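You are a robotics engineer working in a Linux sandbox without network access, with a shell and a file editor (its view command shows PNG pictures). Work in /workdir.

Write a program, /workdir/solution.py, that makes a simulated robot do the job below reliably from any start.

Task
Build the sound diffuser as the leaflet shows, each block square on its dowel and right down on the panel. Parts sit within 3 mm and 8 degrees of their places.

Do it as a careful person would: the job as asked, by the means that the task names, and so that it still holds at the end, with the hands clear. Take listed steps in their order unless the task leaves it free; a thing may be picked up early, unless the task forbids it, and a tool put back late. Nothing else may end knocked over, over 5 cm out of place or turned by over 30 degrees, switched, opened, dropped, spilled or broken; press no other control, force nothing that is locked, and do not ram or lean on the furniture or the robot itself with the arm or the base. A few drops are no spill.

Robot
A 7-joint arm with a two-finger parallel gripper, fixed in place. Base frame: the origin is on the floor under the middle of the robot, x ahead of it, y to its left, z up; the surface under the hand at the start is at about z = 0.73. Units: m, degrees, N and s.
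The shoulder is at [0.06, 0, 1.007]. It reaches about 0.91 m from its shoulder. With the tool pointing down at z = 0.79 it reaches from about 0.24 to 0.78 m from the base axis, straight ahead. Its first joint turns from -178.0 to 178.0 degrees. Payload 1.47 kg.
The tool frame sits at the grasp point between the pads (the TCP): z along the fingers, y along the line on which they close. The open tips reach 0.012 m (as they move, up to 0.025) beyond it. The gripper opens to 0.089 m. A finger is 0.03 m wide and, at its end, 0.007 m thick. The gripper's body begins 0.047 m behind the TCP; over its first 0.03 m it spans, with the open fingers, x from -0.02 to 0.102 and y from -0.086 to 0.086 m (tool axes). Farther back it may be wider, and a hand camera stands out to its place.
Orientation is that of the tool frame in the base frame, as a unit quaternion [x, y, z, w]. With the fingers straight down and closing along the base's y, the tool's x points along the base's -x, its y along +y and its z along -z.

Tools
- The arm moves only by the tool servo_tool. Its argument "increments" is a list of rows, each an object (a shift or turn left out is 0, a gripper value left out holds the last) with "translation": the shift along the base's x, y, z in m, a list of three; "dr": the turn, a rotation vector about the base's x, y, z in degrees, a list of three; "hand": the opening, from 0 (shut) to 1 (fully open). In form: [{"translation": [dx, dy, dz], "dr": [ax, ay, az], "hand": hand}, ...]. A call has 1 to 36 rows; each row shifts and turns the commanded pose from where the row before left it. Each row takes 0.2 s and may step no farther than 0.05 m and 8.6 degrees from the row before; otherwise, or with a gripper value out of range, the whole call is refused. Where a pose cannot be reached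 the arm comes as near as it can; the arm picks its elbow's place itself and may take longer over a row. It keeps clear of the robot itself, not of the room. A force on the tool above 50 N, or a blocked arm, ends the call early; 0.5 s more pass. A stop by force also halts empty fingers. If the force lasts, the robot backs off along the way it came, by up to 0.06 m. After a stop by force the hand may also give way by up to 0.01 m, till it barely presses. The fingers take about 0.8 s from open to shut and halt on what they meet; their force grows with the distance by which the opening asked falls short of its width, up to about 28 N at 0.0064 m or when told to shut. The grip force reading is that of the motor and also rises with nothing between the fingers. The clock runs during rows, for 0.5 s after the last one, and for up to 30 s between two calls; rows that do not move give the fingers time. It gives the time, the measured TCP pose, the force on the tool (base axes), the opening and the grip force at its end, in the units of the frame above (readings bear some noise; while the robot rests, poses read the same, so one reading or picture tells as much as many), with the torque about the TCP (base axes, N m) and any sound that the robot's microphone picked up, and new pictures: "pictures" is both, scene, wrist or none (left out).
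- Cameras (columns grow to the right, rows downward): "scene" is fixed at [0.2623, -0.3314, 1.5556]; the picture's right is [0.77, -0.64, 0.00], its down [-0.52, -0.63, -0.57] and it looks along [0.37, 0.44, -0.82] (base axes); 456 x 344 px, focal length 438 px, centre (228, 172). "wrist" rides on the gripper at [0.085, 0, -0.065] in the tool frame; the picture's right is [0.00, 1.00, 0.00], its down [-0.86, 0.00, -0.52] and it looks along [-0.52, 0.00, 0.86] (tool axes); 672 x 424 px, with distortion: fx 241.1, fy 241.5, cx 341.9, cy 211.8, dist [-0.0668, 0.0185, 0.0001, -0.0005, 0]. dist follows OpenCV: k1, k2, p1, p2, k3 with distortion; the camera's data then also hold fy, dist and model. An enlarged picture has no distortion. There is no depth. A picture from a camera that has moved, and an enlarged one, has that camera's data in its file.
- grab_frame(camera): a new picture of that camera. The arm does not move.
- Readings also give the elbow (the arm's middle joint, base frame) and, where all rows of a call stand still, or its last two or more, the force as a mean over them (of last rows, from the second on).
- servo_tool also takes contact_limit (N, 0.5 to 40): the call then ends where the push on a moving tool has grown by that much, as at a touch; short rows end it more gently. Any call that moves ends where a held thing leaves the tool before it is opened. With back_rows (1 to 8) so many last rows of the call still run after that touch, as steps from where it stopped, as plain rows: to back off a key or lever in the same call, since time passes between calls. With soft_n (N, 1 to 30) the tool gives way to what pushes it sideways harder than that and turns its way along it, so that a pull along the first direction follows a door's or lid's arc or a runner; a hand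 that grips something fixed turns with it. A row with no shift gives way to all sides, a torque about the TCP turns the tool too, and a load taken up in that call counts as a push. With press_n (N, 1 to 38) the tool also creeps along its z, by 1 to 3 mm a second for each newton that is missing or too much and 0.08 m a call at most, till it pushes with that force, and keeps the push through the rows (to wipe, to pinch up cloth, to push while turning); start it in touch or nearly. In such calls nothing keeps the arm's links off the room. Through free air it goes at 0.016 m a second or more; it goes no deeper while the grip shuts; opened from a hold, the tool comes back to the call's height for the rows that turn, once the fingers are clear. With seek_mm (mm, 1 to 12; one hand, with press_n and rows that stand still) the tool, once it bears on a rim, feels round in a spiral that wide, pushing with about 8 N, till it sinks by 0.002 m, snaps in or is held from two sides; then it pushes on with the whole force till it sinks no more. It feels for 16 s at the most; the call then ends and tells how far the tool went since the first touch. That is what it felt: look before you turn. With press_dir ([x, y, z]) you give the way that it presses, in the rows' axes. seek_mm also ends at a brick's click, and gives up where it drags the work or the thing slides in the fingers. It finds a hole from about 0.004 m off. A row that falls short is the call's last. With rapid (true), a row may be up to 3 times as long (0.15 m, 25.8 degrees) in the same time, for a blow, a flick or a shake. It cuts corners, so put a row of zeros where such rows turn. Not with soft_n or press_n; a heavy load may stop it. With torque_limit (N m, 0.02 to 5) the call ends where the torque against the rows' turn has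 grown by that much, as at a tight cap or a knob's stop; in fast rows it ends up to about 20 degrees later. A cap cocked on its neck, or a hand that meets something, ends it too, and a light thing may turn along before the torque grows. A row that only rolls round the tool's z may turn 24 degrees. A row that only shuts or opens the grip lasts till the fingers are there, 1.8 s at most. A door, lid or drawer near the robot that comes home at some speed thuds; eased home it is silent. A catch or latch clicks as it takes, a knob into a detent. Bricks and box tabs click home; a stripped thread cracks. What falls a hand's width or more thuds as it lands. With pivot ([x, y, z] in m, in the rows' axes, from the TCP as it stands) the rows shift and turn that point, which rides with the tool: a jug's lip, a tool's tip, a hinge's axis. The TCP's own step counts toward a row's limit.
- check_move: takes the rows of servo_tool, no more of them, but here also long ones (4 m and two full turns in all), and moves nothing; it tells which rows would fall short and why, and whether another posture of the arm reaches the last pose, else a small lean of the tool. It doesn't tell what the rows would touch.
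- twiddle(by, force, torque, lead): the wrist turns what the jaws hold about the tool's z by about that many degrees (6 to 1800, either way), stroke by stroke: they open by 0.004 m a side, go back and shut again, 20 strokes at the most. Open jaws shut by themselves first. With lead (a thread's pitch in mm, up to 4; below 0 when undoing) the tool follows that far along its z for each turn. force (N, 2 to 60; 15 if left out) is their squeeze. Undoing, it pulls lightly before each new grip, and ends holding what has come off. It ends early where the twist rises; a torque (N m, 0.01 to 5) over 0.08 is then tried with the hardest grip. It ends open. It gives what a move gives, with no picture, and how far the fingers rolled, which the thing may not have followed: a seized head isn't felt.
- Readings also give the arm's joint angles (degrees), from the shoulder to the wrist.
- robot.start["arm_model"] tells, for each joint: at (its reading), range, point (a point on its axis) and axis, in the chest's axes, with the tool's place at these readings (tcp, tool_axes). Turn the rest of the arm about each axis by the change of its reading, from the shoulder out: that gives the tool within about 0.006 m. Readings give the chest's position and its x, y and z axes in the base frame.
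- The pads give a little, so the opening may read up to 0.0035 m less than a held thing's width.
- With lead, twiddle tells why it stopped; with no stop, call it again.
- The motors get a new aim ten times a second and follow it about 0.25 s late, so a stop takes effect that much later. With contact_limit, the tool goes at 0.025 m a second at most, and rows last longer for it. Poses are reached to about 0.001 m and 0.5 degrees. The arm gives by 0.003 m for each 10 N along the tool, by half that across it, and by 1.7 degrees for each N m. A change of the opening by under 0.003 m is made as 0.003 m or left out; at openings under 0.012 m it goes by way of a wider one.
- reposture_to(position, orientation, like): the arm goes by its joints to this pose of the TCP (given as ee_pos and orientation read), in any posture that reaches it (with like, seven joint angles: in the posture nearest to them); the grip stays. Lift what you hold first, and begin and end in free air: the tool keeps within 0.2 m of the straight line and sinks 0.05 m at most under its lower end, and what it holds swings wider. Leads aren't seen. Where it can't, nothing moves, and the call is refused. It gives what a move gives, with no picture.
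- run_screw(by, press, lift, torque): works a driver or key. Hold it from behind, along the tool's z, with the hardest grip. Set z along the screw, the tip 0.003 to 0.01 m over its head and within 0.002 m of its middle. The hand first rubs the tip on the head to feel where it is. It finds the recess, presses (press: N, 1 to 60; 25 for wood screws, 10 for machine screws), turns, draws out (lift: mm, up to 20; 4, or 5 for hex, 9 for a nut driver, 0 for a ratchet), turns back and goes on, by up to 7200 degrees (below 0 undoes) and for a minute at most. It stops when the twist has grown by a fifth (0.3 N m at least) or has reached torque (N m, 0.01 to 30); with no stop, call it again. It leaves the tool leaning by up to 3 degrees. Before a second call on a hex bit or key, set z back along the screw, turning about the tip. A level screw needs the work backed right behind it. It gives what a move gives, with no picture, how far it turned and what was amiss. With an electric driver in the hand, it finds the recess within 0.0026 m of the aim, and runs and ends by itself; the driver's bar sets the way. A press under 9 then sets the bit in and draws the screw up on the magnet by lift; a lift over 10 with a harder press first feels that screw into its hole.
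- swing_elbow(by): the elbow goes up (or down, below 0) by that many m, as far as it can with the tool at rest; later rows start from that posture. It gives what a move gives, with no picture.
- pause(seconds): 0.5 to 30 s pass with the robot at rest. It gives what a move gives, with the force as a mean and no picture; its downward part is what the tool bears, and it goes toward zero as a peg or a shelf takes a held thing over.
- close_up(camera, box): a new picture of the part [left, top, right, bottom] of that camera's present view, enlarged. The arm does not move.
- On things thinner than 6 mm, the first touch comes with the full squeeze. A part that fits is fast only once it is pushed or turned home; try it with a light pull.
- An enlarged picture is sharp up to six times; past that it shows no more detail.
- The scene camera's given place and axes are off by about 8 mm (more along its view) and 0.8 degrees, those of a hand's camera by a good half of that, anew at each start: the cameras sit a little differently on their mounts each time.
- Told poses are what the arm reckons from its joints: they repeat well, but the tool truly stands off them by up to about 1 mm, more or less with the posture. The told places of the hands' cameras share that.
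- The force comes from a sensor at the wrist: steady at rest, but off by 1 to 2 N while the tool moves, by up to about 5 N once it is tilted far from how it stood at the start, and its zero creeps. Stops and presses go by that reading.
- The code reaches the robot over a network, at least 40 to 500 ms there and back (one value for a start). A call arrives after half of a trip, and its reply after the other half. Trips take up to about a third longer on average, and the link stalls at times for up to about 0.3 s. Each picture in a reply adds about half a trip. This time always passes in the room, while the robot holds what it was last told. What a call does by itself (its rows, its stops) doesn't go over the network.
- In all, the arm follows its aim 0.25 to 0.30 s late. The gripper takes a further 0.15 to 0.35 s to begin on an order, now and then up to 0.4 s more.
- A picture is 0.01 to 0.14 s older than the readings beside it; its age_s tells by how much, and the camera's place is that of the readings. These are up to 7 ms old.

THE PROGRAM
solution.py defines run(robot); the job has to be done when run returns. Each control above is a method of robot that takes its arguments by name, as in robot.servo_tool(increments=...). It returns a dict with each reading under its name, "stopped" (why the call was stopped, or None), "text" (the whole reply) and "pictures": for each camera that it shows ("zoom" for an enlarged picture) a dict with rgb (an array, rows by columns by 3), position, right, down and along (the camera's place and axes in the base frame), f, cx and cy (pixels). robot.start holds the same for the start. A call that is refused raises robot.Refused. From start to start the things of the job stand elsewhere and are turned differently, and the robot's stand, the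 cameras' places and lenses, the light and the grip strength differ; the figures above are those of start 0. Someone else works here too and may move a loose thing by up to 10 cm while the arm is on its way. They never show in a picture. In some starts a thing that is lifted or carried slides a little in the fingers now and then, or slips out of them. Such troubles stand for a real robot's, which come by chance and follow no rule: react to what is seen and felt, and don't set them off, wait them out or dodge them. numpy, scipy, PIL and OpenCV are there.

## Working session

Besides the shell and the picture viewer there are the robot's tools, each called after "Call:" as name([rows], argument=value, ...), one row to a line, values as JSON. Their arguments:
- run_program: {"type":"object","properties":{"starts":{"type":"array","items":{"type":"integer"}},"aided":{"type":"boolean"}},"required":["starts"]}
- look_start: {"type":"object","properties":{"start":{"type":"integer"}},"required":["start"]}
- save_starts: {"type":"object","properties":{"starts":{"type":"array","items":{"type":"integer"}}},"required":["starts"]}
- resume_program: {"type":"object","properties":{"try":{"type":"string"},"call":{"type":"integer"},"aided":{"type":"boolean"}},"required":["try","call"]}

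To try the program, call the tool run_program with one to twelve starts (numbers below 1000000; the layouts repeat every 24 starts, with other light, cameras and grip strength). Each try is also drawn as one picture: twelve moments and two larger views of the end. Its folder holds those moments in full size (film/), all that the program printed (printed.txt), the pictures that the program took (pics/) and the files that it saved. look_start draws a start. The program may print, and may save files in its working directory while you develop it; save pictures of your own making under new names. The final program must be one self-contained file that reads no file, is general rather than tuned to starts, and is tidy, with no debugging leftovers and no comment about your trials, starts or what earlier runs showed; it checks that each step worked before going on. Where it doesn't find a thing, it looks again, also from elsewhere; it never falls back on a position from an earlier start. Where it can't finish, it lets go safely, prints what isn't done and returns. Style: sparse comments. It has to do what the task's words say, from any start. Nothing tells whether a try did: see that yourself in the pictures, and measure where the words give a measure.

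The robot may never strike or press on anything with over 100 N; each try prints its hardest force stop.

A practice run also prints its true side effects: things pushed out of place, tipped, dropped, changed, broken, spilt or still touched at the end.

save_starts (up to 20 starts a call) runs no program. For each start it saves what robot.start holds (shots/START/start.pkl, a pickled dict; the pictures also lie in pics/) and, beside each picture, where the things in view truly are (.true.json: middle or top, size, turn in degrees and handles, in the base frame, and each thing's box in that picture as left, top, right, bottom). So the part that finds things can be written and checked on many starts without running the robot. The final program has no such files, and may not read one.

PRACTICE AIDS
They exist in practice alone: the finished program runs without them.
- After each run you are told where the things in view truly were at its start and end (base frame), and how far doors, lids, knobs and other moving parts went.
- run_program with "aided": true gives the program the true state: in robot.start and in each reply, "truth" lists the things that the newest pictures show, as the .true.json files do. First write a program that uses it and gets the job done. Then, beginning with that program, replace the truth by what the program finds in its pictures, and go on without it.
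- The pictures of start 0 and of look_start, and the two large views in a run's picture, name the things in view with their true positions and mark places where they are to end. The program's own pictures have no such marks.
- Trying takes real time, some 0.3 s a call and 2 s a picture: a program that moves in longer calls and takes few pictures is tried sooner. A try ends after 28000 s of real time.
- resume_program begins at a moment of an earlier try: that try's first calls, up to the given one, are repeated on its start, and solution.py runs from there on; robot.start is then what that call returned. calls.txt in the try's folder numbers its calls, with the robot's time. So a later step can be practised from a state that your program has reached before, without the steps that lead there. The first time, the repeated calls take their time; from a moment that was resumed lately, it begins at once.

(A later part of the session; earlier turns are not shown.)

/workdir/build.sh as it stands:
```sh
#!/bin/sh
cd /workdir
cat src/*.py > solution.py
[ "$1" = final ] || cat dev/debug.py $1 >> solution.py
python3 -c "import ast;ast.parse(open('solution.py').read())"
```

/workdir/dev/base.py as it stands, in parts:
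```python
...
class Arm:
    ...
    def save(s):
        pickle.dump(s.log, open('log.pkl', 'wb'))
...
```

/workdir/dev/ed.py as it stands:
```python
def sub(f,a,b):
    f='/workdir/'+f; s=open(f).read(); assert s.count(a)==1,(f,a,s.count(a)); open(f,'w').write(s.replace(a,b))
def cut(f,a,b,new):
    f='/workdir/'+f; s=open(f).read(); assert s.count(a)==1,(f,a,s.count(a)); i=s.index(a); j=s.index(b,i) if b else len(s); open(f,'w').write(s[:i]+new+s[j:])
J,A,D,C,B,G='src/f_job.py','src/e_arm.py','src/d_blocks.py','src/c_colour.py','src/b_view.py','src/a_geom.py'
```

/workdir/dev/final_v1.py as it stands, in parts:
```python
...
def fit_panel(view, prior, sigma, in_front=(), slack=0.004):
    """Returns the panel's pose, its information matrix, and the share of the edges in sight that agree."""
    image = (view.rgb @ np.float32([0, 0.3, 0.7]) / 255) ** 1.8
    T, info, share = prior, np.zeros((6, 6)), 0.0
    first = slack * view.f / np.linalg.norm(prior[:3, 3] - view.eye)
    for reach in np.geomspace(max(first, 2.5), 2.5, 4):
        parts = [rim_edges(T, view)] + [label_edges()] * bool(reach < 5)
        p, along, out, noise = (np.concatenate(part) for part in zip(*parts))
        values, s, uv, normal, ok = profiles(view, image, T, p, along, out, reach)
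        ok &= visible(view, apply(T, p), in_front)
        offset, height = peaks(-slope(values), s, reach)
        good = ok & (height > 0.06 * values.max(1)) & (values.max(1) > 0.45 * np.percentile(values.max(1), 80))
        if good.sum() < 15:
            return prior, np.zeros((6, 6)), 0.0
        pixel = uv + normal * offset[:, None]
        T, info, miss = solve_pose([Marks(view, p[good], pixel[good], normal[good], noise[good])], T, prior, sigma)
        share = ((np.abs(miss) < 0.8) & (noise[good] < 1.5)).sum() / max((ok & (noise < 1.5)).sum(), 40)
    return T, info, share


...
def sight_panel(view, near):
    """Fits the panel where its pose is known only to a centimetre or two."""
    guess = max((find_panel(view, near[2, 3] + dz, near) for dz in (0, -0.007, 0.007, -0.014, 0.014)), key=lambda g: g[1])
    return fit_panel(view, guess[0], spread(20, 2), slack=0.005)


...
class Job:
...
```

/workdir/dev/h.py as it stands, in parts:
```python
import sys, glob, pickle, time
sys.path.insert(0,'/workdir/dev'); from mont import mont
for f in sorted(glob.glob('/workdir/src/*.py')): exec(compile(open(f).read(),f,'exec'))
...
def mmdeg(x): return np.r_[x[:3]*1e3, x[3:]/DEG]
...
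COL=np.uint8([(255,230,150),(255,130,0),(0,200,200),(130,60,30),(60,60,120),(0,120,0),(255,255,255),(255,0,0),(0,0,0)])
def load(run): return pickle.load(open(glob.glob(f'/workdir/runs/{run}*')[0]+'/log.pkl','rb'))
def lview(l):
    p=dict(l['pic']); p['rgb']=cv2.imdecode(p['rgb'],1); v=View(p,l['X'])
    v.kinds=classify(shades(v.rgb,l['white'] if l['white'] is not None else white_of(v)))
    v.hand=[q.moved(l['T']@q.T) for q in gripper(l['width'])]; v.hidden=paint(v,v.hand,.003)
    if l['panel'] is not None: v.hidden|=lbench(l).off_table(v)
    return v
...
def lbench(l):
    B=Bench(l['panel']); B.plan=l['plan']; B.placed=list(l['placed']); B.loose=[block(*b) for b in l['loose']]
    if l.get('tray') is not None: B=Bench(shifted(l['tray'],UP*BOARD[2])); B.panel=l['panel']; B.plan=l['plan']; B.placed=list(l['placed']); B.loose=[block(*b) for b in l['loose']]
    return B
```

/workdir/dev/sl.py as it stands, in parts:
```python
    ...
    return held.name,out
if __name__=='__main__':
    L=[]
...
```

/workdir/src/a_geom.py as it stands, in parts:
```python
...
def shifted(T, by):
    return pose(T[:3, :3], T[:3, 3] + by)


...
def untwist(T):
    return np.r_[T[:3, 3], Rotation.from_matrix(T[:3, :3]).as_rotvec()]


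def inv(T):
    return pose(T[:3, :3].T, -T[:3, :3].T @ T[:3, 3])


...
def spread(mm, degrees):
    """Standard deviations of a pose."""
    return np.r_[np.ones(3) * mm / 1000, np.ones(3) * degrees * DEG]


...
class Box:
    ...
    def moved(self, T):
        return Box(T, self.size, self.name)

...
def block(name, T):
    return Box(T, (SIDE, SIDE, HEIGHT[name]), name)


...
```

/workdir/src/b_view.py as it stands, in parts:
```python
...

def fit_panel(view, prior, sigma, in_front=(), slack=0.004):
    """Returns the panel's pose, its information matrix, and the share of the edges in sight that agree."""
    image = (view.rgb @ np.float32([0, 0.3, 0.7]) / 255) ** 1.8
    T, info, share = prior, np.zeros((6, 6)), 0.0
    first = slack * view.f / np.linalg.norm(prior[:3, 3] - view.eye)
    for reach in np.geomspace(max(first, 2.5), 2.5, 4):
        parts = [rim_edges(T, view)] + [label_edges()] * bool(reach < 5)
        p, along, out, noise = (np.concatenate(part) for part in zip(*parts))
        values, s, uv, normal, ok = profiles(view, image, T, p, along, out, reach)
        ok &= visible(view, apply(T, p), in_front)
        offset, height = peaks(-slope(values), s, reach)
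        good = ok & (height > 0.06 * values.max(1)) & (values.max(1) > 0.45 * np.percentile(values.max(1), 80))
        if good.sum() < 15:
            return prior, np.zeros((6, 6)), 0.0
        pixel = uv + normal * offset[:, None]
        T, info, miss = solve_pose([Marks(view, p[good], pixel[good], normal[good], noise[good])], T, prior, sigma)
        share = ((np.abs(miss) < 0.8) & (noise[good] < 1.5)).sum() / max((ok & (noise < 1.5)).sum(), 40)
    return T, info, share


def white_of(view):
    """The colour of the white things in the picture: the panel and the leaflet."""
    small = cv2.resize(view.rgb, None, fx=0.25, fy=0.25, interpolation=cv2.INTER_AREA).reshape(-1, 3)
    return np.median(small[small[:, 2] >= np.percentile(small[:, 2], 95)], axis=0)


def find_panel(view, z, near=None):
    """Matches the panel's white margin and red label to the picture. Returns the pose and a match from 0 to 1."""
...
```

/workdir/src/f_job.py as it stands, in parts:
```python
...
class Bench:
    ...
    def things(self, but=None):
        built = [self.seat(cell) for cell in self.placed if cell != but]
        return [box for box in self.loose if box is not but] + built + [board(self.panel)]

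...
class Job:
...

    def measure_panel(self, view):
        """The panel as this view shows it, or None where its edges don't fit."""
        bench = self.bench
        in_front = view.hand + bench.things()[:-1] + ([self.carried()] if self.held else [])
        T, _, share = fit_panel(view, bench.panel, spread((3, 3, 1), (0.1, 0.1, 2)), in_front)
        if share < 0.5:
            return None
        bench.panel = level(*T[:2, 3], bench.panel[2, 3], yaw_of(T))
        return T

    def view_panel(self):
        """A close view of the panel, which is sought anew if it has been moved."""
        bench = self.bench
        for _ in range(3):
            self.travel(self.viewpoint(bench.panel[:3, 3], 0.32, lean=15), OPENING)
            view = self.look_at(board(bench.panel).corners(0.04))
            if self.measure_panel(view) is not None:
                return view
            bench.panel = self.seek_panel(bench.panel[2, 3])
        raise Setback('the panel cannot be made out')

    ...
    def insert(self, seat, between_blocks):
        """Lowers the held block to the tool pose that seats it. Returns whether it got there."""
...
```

View /workdir/pics/a.png

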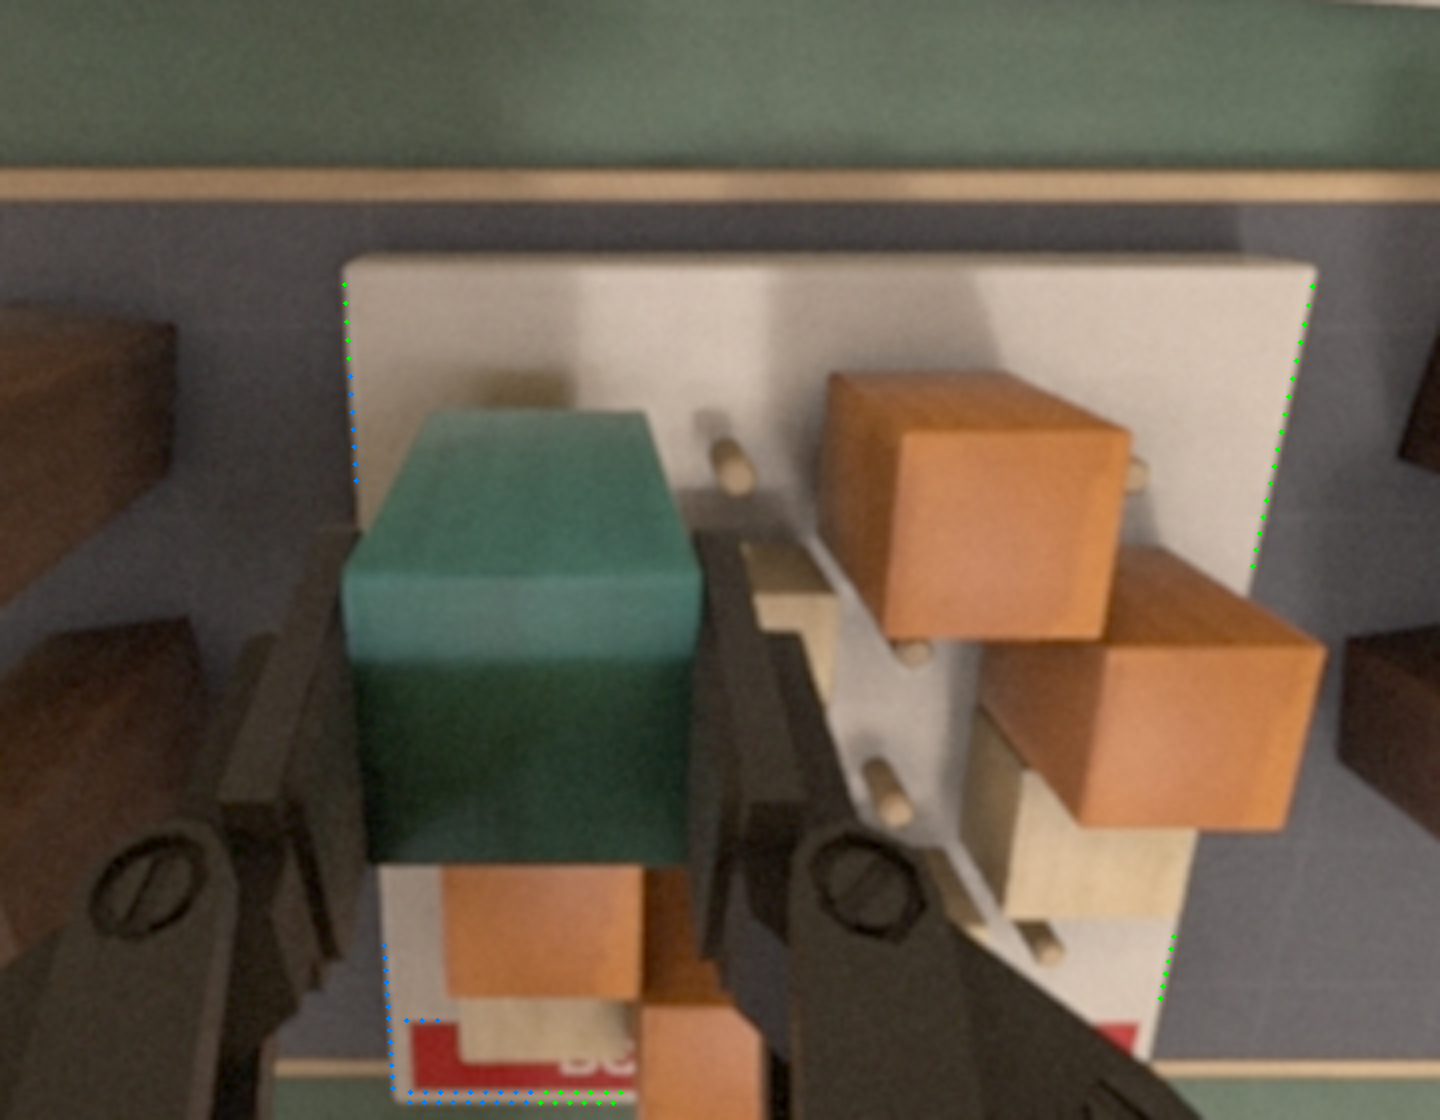

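```bash
cd /workdir; cat > dev/pg.py <<'EOF'
import sys; sys.path.insert(0,'/workdir/dev')
import h; from h import *
from multiprocessing import Pool
cv2.setNumThreads(1)
src=open('/workdir/src/b_view.py').read(); i=src.index('def fit_panel'); j=src.index('def white_of')
assert '0.45 * np' in src[i:j]
exec(src[i:j].replace('def fit_panel','def fit_new').replace('0.45 * np','0.3 * np'),h.__dict__)
def job(d):
    out=[]
    for k,l in enumerate(pickle.load(open(d+'/log.pkl','rb'))):
        if l['tag'] not in ('aim_at','view_panel'): continue
        v=lview(l); B=lbench(l); front=v.hand+B.things()[:-1]
        if l['held']: b=block(*l['held']); front.append(b.moved(l['T']@b.T))
        sg=spread((3,3,1),(.1,.1,2))
        a,_,sa=fit_panel(v,B.panel,sg,front); b,_,sb=h.fit_new(v,B.panel,sg,front)
        far=shifted(B.panel,np.array([.012*np.cos(k),.012*np.sin(k),0]))
        fa=fit_panel(v,far,sg,front); fb=h.fit_new(v,far,sg,front)
        out.append((sa,sb,*mmdeg(untwist(inv(a)@b)),fa[2],np.linalg.norm((fa[0]-a)[:2,3])*1e3,fb[2],np.linalg.norm((fb[0]-b)[:2,3])*1e3))
    return out
if __name__=='__main__':
    ds=sorted(glob.glob('/workdir/runs/02[348]*')+glob.glob('/workdir/runs/031*'))
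    with Pool(2) as p: A=np.array(sum(p.map(job,ds),[]))
    print(len(A),'share old',np.percentile(A[:,0],[0,1,5,50]),'new',np.percentile(A[:,1],[0,1,5,50]))
    print('pose change p99',np.percentile(abs(A[:,2:8]),99,axis=0),'max',abs(A[:,2:8]).max(0))
    print('12 mm off, wrongly accepted: old',((A[:,8]>=.5)&(A[:,9]>1.5)).sum(),'new',((A[:,10]>=.5)&(A[:,11]>1.5)).sum())
EOF
OMP_NUM_THREADS=1 OPENBLAS_NUM_THREADS=1 timeout 570 python3 dev/pg.py
```

```text
580 share old [0.49 0.56 0.72 0.97] new [0.65 0.84 0.91 1.  ]
pose change p99 [0.16 0.07 0.08 0.01 0.02 0.04] max [0.77 0.12 0.15 0.02 0.03 0.06]
12 mm off, wrongly accepted: old 152 new 184
```

```bash
cd /workdir; cat > dev/pg.py <<'EOF'
import sys; sys.path.insert(0,'/workdir/dev')
import h; from h import *
from multiprocessing import Pool
cv2.setNumThreads(1)
src=open('/workdir/src/b_view.py').read(); i=src.index('def fit_panel'); j=src.index('def white_of')
new=src[i:j].replace('def fit_panel','def fit_new').replace('0.45 * np','0.3 * np').replace("return prior, np.zeros((6, 6)), 0.0","return prior,[0,0,0,0],0.0").replace("return T, info, share",
 "sharp=noise<1.5; agree=np.zeros(len(p),bool); agree[good]=np.abs(miss)<0.8\n    return T,[f for k in (0,1) for f in ((agree&sharp&(along[:,k]!=0)).sum(),(ok&sharp&(along[:,k]!=0)).sum())],share")
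exec(new,h.__dict__)
def job(d):
    out=[]
    for k,l in enumerate(pickle.load(open(d+'/log.pkl','rb'))):
        if l['tag'] not in ('aim_at','view_panel'): continue
        v=lview(l); B=lbench(l); front=v.hand+B.things()[:-1]
        if l['held']: b=block(*l['held']); front.append(b.moved(l['T']@b.T))
        sg=spread((3,3,1),(.1,.1,2))
        b,c,sb=h.fit_new(v,B.panel,sg,front)
        r=(.008,.012,.02,.04)[k%4]
        far=shifted(B.panel,np.array([r*np.cos(k),r*np.sin(k),0]))
        f=h.fit_new(v,far,sg,front)
        out.append((sb,*c,f[2],*f[1],np.linalg.norm((f[0]-b)[:2,3])*1e3,l['tag']=='aim_at'))
    return out
if __name__=='__main__':
    ds=sorted(glob.glob('/workdir/runs/02[1-8]*')+glob.glob('/workdir/runs/031*'))
    with Pool(2) as p: A=np.array(sum(p.map(job,ds),[]))
    np.save('/tmp/pg.npy',A)
    print(len(A),'counts in sight',np.percentile(A[:,[2,4]],[0,1,5,50],axis=0).T)
    for floor in (5,10,20):
        right=np.minimum(A[:,1]/np.maximum(A[:,2],floor),A[:,3]/np.maximum(A[:,4],floor))
        w=A[:,10]>1.5
        wrong=np.minimum(A[:,6]/np.maximum(A[:,7],floor),A[:,8]/np.maximum(A[:,9],floor))[w]
        print(floor,'right',np.sort(right)[:12],'wrong',w.sum(),[(t,int((wrong>=t).sum())) for t in (.3,.4,.5,.6)])
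    print('plain',np.sort(A[:,0])[:12],[(t,int((A[w,5]>=t).sum())) for t in (.5,.6,.7)])
EOF
OMP_NUM_THREADS=1 OPENBLAS_NUM_THREADS=1 timeout 570 python3 dev/pg.py
```

```text
884 counts in sight [[24. 33. 39. 70.]
 [ 0.  0.  0. 53.]]
5 right [0. 0. 0. 0. 0. 0. 0. 0. 0. 0. 0. 0.] wrong 878 [(0.3, 15), (0.4, 11), (0.5, 7), (0.6, 7)]
10 right [0. 0. 0. 0. 0. 0. 0. 0. 0. 0. 0. 0.] wrong 878 [(0.3, 15), (0.4, 11), (0.5, 7), (0.6, 7)]
20 right [0. 0. 0. 0. 0. 0. 0. 0. 0. 0. 0. 0.] wrong 878 [(0.3, 15), (0.4, 11), (0.5, 7), (0.6, 7)]
plain [0.62 0.65 0.76 0.8  0.8  0.8  0.81 0.82 0.82 0.84 0.84 0.85] [(0.5, 162), (0.6, 72), (0.7, 41)]
```

```bash
cd /workdir; sed -i 's/sharp=noise<1.5; agree=np.zeros(len(p),bool); agree\[good\]=np.abs(miss)<0.8/sharp=noise<99; agree=np.zeros(len(p),bool); agree[good]=np.abs(miss)<np.where(noise[good]<1.5,0.8,1.5)/' dev/pg.py; OMP_NUM_THREADS=1 OPENBLAS_NUM_THREADS=1 timeout 570 python3 dev/pg.py
```

```text
884 counts in sight [[24.  33.  39.  70. ]
 [23.  24.  29.  99.5]]
5 right [0.36 0.39 0.43 0.44 0.5  0.5  0.5  0.5  0.5  0.5  0.5  0.5 ] wrong 878 [(0.3, 20), (0.4, 14), (0.5, 9), (0.6, 9)]
10 right [0.36 0.39 0.43 0.44 0.5  0.5  0.5  0.5  0.5  0.5  0.5  0.5 ] wrong 878 [(0.3, 20), (0.4, 14), (0.5, 9), (0.6, 9)]
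20 right [0.36 0.39 0.43 0.44 0.5  0.5  0.5  0.5  0.5  0.5  0.5  0.5 ] wrong 878 [(0.3, 20), (0.4, 14), (0.5, 9), (0.6, 9)]
plain [0.62 0.65 0.76 0.8  0.8  0.8  0.81 0.82 0.82 0.84 0.84 0.85] [(0.5, 162), (0.6, 72), (0.7, 41)]
```

```bash
cd /workdir; cat > /tmp/e.py <<'EOF'
import sys; sys.path.insert(0,'/workdir/dev')
from ed import *
sub(B,"> 0.45 * np.percentile","> 0.3 * np.percentile")
sub(B,"    T, info, share = prior, np.zeros((6, 6)), 0.0\n","    T = prior\n")
sub(B,'''        share = ((np.abs(miss) < 0.8) & (noise[good] < 1.5)).sum() / max((ok & (noise < 1.5)).sum(), 40)
    return T, info, share
''','''    sharp = noise < 1.5
    good[good] = np.abs(miss) < np.where(sharp[good], 0.8, 1.5)
    # A panel that has been shifted along one pair of edges still fits those.
    both_ways = all((good & way).sum() > 0.25 * (ok & way).sum() for way in (along[:, :2] != 0).T)
    return T, info, both_ways * (good & sharp).sum() / max((ok & sharp).sum(), 40)
''')
EOF
python3 /tmp/e.py; cat > dev/pg2.py <<'EOF'
import sys; sys.path.insert(0,'/workdir/dev')
import h; from h import *
import final_v1 as old
from multiprocessing import Pool
cv2.setNumThreads(1)
def job(d):
    out=[]; L=pickle.load(open(d+'/log.pkl','rb')); P=[l['panel'] for l in L if l['panel'] is not None][0]
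    for k,l in enumerate(L):
        v=None
        if l['tag']=='calibrate':
            v=lview(l); a=old.sight_panel(v,P); b=sight_panel(v,P)
        elif l['tag'] in ('aim_at','view_panel'):
            v=lview(l); B=lbench(l); front=v.hand+B.things()[:-1]
            if l['held']: x=block(*l['held']); front.append(x.moved(l['T']@x.T))
            sg=spread((3,3,1),(.1,.1,2)); a=old.fit_panel(v,B.panel,sg,front); b=fit_panel(v,B.panel,sg,front)
        if v: out.append((l['tag']=='calibrate',a[2],b[2],*mmdeg(untwist(inv(a[0])@b[0]))))
    return out
if __name__=='__main__':
    ds=sorted(glob.glob('/workdir/runs/02[348]*')+glob.glob('/workdir/runs/031*'))
    with Pool(2) as p: A=np.array(sum(p.map(job,ds),[]))
    for c in (1,0):
        a=A[A[:,0]==c]; print(len(a),'old',np.sort(a[:,1])[:5],'new',np.sort(a[:,2])[:5],'max change',abs(a[:,3:]).max(0))
EOF
OMP_NUM_THREADS=1 OPENBLAS_NUM_THREADS=1 timeout 570 python3 dev/pg2.py
cat > dev/lie2.py <<'EOF'

# ---- dev-only: pretend that the panel stood elsewhere
_pick = Job.pick; _SHIFTS = {2: (0.012, 0, 0), 8: (0, 0.015, 0), 13: (-0.03, 0.02, 0)}
def _lpick(s, box, grip):
    _pick(s, box, grip)
    d = _SHIFTS.pop(len(s.bench.placed), None)
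    if d: s.bench.panel = shifted(s.bench.panel, d); print('LIED', d)
Job.pick = _lpick
EOF
./build.sh dev/lie2.py
```

```text
128 old [0.5  0.58 0.61 0.62 0.7 ] new [0.83 0.84 0.85 0.85 0.85] max change [0.31 0.4  0.12 0.44 0.09 0.04]
580 old [0.49 0.51 0.51 0.54 0.55] new [0.65 0.76 0.8  0.8  0.82] max change [0.77 0.12 0.15 0.02 0.03 0.06]
```

Call:
run_program(starts=[4911], aided=true)

```text
start 4911: the program ran to its end; ended at 840 s after 400 calls; force stops 0; side effects: none; picture: runs/032_start4911/film.png
truly, at the start (base frame, m): diffuser back panel middle [0.669, 0.134, 0.757], turned -89.0 degrees; teal wood block middle [0.752, -0.106, 0.771], turned -101.0 degrees; brown wood block middle [0.751, -0.031, 0.781], turned -94.0 degrees; orange wood block middle [0.672, -0.181, 0.761], turned -87.0 degrees; brown wood block middle [0.671, -0.031, 0.781], turned -80.0 degrees; brown wood block middle [0.748, 0.299, 0.781], turned -98.0 degrees; cream wood block middle [0.592, -0.182, 0.751], turned -91.0 degrees; teal wood block middle [0.672, -0.106, 0.771], turned -84.0 degrees; orange wood block middle [0.591, -0.032, 0.761], turned -77.0 degrees; orange wood block middle [0.588, 0.298, 0.761], turned -95.0 degrees; teal wood block middle [0.747, 0.374, 0.771], turned -88.0 degrees; brown wood block middle [0.668, 0.299, 0.781], turned -81.0 degrees; cream wood block middle [0.592, -0.107, 0.751], turned -99.0 degrees; cream wood block middle [0.666, 0.449, 0.751], turned -92.0 degrees; orange wood block middle [0.587, 0.373, 0.761], turned -85.0 degrees; cream wood block middle [0.539, 0.442, 0.751], turned 65.0 degrees
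truly, at the end (base frame, m): diffuser back panel middle [0.669, 0.134, 0.757], turned -89.0 degrees; teal wood block middle [0.752, -0.106, 0.771], turned -101.0 degrees; brown wood block middle [0.751, -0.031, 0.781], turned -94.0 degrees; orange wood block middle [0.672, -0.181, 0.761], turned -87.0 degrees; brown wood block middle [0.671, -0.031, 0.781], turned -80.0 degrees; brown wood block middle [0.748, 0.299, 0.781], turned -98.0 degrees; cream wood block middle [0.466, -0.018, 0.742], turned -90.0 degrees; teal wood block middle [0.672, -0.106, 0.771], turned -84.0 degrees; orange wood block middle [0.591, -0.032, 0.761], turned -77.0 degrees; orange wood block middle [0.588, 0.298, 0.761], turned -95.0 degrees; teal wood block middle [0.747, 0.374, 0.771], turned -88.0 degrees; brown wood block middle [0.668, 0.299, 0.781], turned -81.0 degrees; cream wood block middle [0.639, 0.196, 0.782], turned 179.0 degrees; cream wood block middle [0.7, 0.153, 0.773], turned -90.0 degrees; orange wood block middle [0.587, 0.373, 0.761], turned -85.0 degrees; cream wood block middle [0.662, 0.074, 0.773], turned 91.0 degrees
9x SETBACK the panel is not where it was
1x SETBACK a block slipped out of the fingers
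1x Not done: 14 of the 16 blocks are not on their dowels, as the panel is not where it was.
```

```bash
cd /workdir; grep -n -E "LIED|SETBACK|SURVEY|panel change|PLACE|ASIDE|picture #[0-9]+ (view_panel|seek_panel|aim_at)|INSERT" runs/032_start4911/out.txt | cut -c1-150 | sed -n 18,110p
```

```text
71:    panel change [ 0.21  0.01  0.49  0.01 -0.   -0.02] share 1.0
75:    INSERT True [-0.53 -0.16 -0.45]
80:PLACED (1, 1) cream cpu 21.4
92:PLACE (2, 3)
100:  [71] picture #26 aim_at
101:    panel change [-0.09  0.07  0.37  0.01 -0.02  0.04] share 1.0
105:  [75] picture #28 aim_at
106:    panel change [-0.06 -0.13  0.37 -0.03 -0.04 -0.04] share 1.0
110:    INSERT True [ 0.32 -0.08 -0.32]
115:PLACED (2, 3) cream cpu 23.5
127:LIED (0.012, 0, 0)
128:PLACE (3, 0)
136:  [95] picture #34 aim_at
137:    panel change [-1.18 -0.2   0.31 -0.    0.    0.05] share 0.0
138:SETBACK the panel is not where it was
142:ASIDE cream
163:SURVEY
165:  [114] picture #41 view_panel
166:    panel change [-0.69 -0.15 -0.27 -0.   -0.    0.04] share 0.55
173:SURVEYED loose 14 placed 2 missing [] spots 8
184:PLACE (3, 0)
192:  [133] picture #49 aim_at
193:    panel change [-1.   -0.    0.38 -0.01 -0.    0.04] share 0.0
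194:SETBACK the panel is not where it was
198:ASIDE cream
219:SURVEY
221:  [152] picture #56 view_panel
222:    panel change [-0.47 -0.05 -0.19 -0.01 -0.    0.01] share 0.55
229:SURVEYED loose 14 placed 2 missing [] spots 7
240:PLACE (3, 0)
248:  [171] picture #64 aim_at
249:    panel change [-0.11 -0.27  0.46 -0.01  0.   -0.03] share 0.0
250:SETBACK the panel is not where it was
254:ASIDE cream
275:SURVEY
277:  [190] picture #71 view_panel
278:    panel change [-0.06  0.05 -0.22 -0.   -0.01  0.  ] share 0.52
285:SURVEYED loose 14 placed 2 missing [] spots 7
296:PLACE (3, 0)
304:  [209] picture #79 aim_at
305:    panel change [-0.57 -0.17  0.33 -0.    0.01 -0.01] share 0.0
306:SETBACK the panel is not where it was
310:ASIDE cream
331:SURVEY
333:  [228] picture #86 view_panel
334:    panel change [ 0.43 -0.02 -0.16 -0.01 -0.   -0.01] share 0.54
341:SURVEYED loose 14 placed 2 missing [] spots 7
352:PLACE (3, 0)
360:  [247] picture #94 aim_at
361:    panel change [-0.72 -0.41  0.3  -0.    0.01 -0.02] share 0.0
362:SETBACK the panel is not where it was
366:ASIDE cream
368:SETBACK a block slipped out of the fingers
370:SURVEY
372:  [253] picture #96 view_panel
373:    panel change [-0.26 -0.03 -0.1  -0.   -0.    0.02] share 0.55
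393:SURVEYED loose 14 placed 2 missing [] spots 7
404:PLACE (3, 0)
412:  [280] picture #108 aim_at
413:    panel change [-0.37 -0.04  0.45 -0.    0.01  0.01] share 0.0
414:SETBACK the panel is not where it was
418:ASIDE cream
439:SURVEY
441:  [299] picture #115 view_panel
442:    panel change [ 0.07 -0.   -0.3  -0.01 -0.01  0.01] share 0.55
449:SURVEYED loose 14 placed 2 missing [] spots 7
461:PLACE (3, 0)
469:  [319] picture #123 aim_at
470:    panel change [-0.53 -0.05  0.21 -0.    0.01 -0.05] share 0.0
471:SETBACK the panel is not where it was
475:ASIDE cream
496:SURVEY
498:  [338] picture #130 view_panel
499:    panel change [ 0.27  0.02 -0.26 -0.   -0.01 -0.01] share 0.53
506:SURVEYED loose 14 placed 2 missing [] spots 7
517:PLACE (3, 0)
524:  [356] picture #138 aim_at
525:    panel change [-1.01 -0.12  0.29 -0.    0.    0.  ] share 0.0
526:SETBACK the panel is not where it was
530:ASIDE cream
551:SURVEY
554:  [376] picture #145 view_panel
555:    panel change [-0.27  0.31 -0.3  -0.01 -0.01 -0.02] share 0.54
562:SURVEYED loose 14 placed 2 missing [] spots 7
573:PLACE (3, 0)
581:  [395] picture #153 aim_at
582:    panel change [-0.49 -0.62  0.32 -0.   -0.   -0.03] share 0.0
583:SETBACK the panel is not where it was
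```

```bash
cd /workdir; cat > /tmp/e.py <<'EOF'
import sys; sys.path.insert(0,'/workdir/dev')
from ed import *
sub(J,"    def measure_panel(self, view):","    def measure_panel(self, view, *other_guesses):")
sub(J,"        T, _, share = fit_panel(view, bench.panel, spread((3, 3, 1), (0.1, 0.1, 2)), in_front)\n",
"""        fits = [fit_panel(view, guess, spread((3, 3, 1), (0.1, 0.1, 2)), in_front) for guess in (bench.panel, *other_guesses)]
        T, _, share = max(fits, key=lambda fit: fit[2])
""")
sub(J,"            if self.measure_panel(view) is not None:","            if self.measure_panel(view, find_panel(view, bench.panel[2, 3], bench.panel)[0]) is not None:")
EOF
python3 /tmp/e.py; cat > dev/pg3.py <<'EOF'
import sys; sys.path.insert(0,'/workdir/dev')
import h; from h import *
from multiprocessing import Pool
cv2.setNumThreads(1)
def meas(v,l,P):
    j=Job.__new__(Job); j.bench=lbench(l); j.held=None; j.bench.panel=P
    return j.measure_panel(v,find_panel(v,P[2,3],P)[0])
def job(d):
    out=[]
    for k,l in enumerate(pickle.load(open(d+'/log.pkl','rb'))):
        if l['tag']!='view_panel': continue
        v=lview(l); B=lbench(l)
        a=fit_panel(v,B.panel,spread((3,3,1),(.1,.1,2)),v.hand+B.things()[:-1])
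        row=[len(B.placed),a[2]]
        for r,ang in ((0,0),(.012,0),(.012,3.14),(.008,k),(.015,k+1),(.025,k+2),(.05,k+3)):
            T=meas(v,l,shifted(B.panel,np.array([r*np.cos(ang),r*np.sin(ang),0])))
            row.append(-1 if T is None else np.linalg.norm((T-a[0])[:2,3])*1e3)
        out.append(row)
    return out
if __name__=='__main__':
    ds=sorted(glob.glob('/workdir/runs/02[1-8]*')+glob.glob('/workdir/runs/031*'))
    with Pool(2) as p: A=np.array(sum(p.map(job,ds),[]))
    print(len(A),'shares',np.sort(A[:,1])[:6],'no shift max',A[:,2].max(),A[:,2].min())
    for c,n in enumerate(('0','12+x','12-x','8','15','25','50')):
        e=A[:,2+c]; print(n,'right',((e>=0)&(e<1)).sum(),'refused',(e<0).sum(),'wrong',(e>=1).sum(),e[e>=1])
EOF
OMP_NUM_THREADS=1 OPENBLAS_NUM_THREADS=1 timeout 570 python3 dev/pg3.py; ./build.sh dev/lie2.py
```

```text
141 shares [0.8  0.84 0.86 0.87 0.87 0.87] no shift max 0.0 0.0
0 right 141 refused 0 wrong 0 []
12+x right 141 refused 0 wrong 0 []
12-x right 140 refused 0 wrong 1 [8.5]
8 right 140 refused 0 wrong 1 [9.42]
15 right 141 refused 0 wrong 0 []
25 right 141 refused 0 wrong 0 []
50 right 7 refused 116 wrong 18 [10.58 10.5  10.6   9.52  9.28  9.02  9.22 10.62  9.45  9.66 10.84 10.87  8.59 10.76 10.49  9.04 10.45  8.49]
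```

Call:
run_program(starts=[4911], aided=true)

```text
start 4911: the program ran to its end; ended at 1179 s after 590 calls; force stops 0; side effects: none; picture: runs/033_start4911/film.png
truly, at the start (base frame, m): diffuser back panel middle [0.669, 0.134, 0.757], turned -89.0 degrees; teal wood block middle [0.752, -0.106, 0.771], turned -101.0 degrees; brown wood block middle [0.751, -0.031, 0.781], turned -94.0 degrees; orange wood block middle [0.672, -0.181, 0.761], turned -87.0 degrees; brown wood block middle [0.671, -0.031, 0.781], turned -80.0 degrees; brown wood block middle [0.748, 0.299, 0.781], turned -98.0 degrees; cream wood block middle [0.592, -0.182, 0.751], turned -91.0 degrees; teal wood block middle [0.672, -0.106, 0.771], turned -84.0 degrees; orange wood block middle [0.591, -0.032, 0.761], turned -77.0 degrees; orange wood block middle [0.588, 0.298, 0.761], turned -95.0 degrees; teal wood block middle [0.747, 0.374, 0.771], turned -88.0 degrees; brown wood block middle [0.668, 0.299, 0.781], turned -81.0 degrees; cream wood block middle [0.592, -0.107, 0.751], turned -99.0 degrees; cream wood block middle [0.666, 0.449, 0.751], turned -92.0 degrees; orange wood block middle [0.587, 0.373, 0.761], turned -85.0 degrees; cream wood block middle [0.539, 0.442, 0.751], turned 65.0 degrees
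truly, at the end (base frame, m): diffuser back panel middle [0.67, 0.134, 0.757], turned -89.0 degrees; teal wood block middle [0.702, 0.114, 0.793], turned -90.0 degrees; brown wood block middle [0.663, 0.113, 0.803], turned -89.0 degrees; orange wood block middle [0.741, 0.115, 0.783], turned -89.0 degrees; brown wood block middle [0.701, 0.193, 0.803], turned -90.0 degrees; brown wood block middle [0.741, 0.154, 0.803], turned -90.0 degrees; cream wood block middle [0.623, 0.113, 0.773], turned -89.0 degrees; teal wood block middle [0.662, 0.153, 0.793], turned -90.0 degrees; orange wood block middle [0.622, 0.153, 0.783], turned -89.0 degrees; orange wood block middle [0.662, 0.192, 0.783], turned -89.0 degrees; teal wood block middle [0.623, 0.074, 0.793], turned -89.0 degrees; brown wood block middle [0.742, 0.075, 0.803], turned -90.0 degrees; cream wood block middle [0.622, 0.193, 0.773], turned -89.0 degrees; cream wood block middle [0.702, 0.154, 0.773], turned -89.0 degrees; orange wood block middle [0.702, 0.075, 0.783], turned -90.0 degrees; cream wood block middle [0.663, 0.074, 0.773], turned 90.0 degrees
3x SETBACK the panel is not where it was
2x SETBACK a block slipped out of the fingers
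1x Done: all blocks sit on their dowels.
```

```bash
cd /workdir; ./build.sh final; cp solution.py dev/final_v2.py; md5sum solution.py; diff dev/final_v1.py solution.py; python3 -m pyflakes solution.py 2>&1 | head; awk 'length>130' solution.py; ls runs | grep -E "start72[0-9][0-9]$"
```

```text
11b37fcb8af097aa0eb03a68decb31ea  solution.py
297c297
<     T, info, share = prior, np.zeros((6, 6)), 0.0
---
>     T = prior
305c305
<         good = ok & (height > 0.06 * values.max(1)) & (values.max(1) > 0.45 * np.percentile(values.max(1), 80))
---
>         good = ok & (height > 0.06 * values.max(1)) & (values.max(1) > 0.3 * np.percentile(values.max(1), 80))
310,311c310,314
<         share = ((np.abs(miss) < 0.8) & (noise[good] < 1.5)).sum() / max((ok & (noise < 1.5)).sum(), 40)
<     return T, info, share
---
>     sharp = noise < 1.5
>     good[good] = np.abs(miss) < np.where(sharp[good], 0.8, 1.5)
>     # A panel that has been shifted along one pair of edges still fits those.
>     both_ways = all((good & way).sum() > 0.25 * (ok & way).sum() for way in (along[:, :2] != 0).T)
>     return T, info, both_ways * (good & sharp).sum() / max((ok & sharp).sum(), 40)
960c963
<           itertools.product((0, -0.004, 0.004), (0, 0.004, 0.008, -0.004), (0, -6, 6, -12, 12, -20, 20))]
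---
>           itertools.product((0, -0.004, 0.004), (0, 0.004, 0.008, -0.004, 0.016), (0, -6, 6, -12, 12, -20, 20))]
999,1000c1002,1003
<     def travel(self, target, width=None):
<         """Goes to the target pose or to above it, over everything that may stand in the way."""
---
>     def clear_height(self, target, width):
>         """The height at which the hand and what it holds pass over everything on the way to a pose."""
1011a1015,1023
>         return z
> 
>     def travel(self, target, width=None):
>         """Goes to the target pose or to above it."""
>         z = self.clear_height(target, width)
>         if self.held and z > self.arm.aim[2, 3] + 0.02:
>             self.rise(z)
>             # A block may slide down in the fingers as it is lifted.
>             z = self.clear_height(target, width) if self.measure_hold() else z + 0.02
1111c1123
<     def measure_panel(self, view):
---
>     def measure_panel(self, view, *other_guesses):
1115c1127,1128
<         T, _, share = fit_panel(view, bench.panel, spread((3, 3, 1), (0.1, 0.1, 2)), in_front)
---
>         fits = [fit_panel(view, guess, spread((3, 3, 1), (0.1, 0.1, 2)), in_front) for guess in (bench.panel, *other_guesses)]
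>         T, _, share = max(fits, key=lambda fit: fit[2])
1127c1140
<             if self.measure_panel(view) is not None:
---
>             if self.measure_panel(view, find_panel(view, bench.panel[2, 3], bench.panel)[0]) is not None:
python3.13: No module named pyflakes
```

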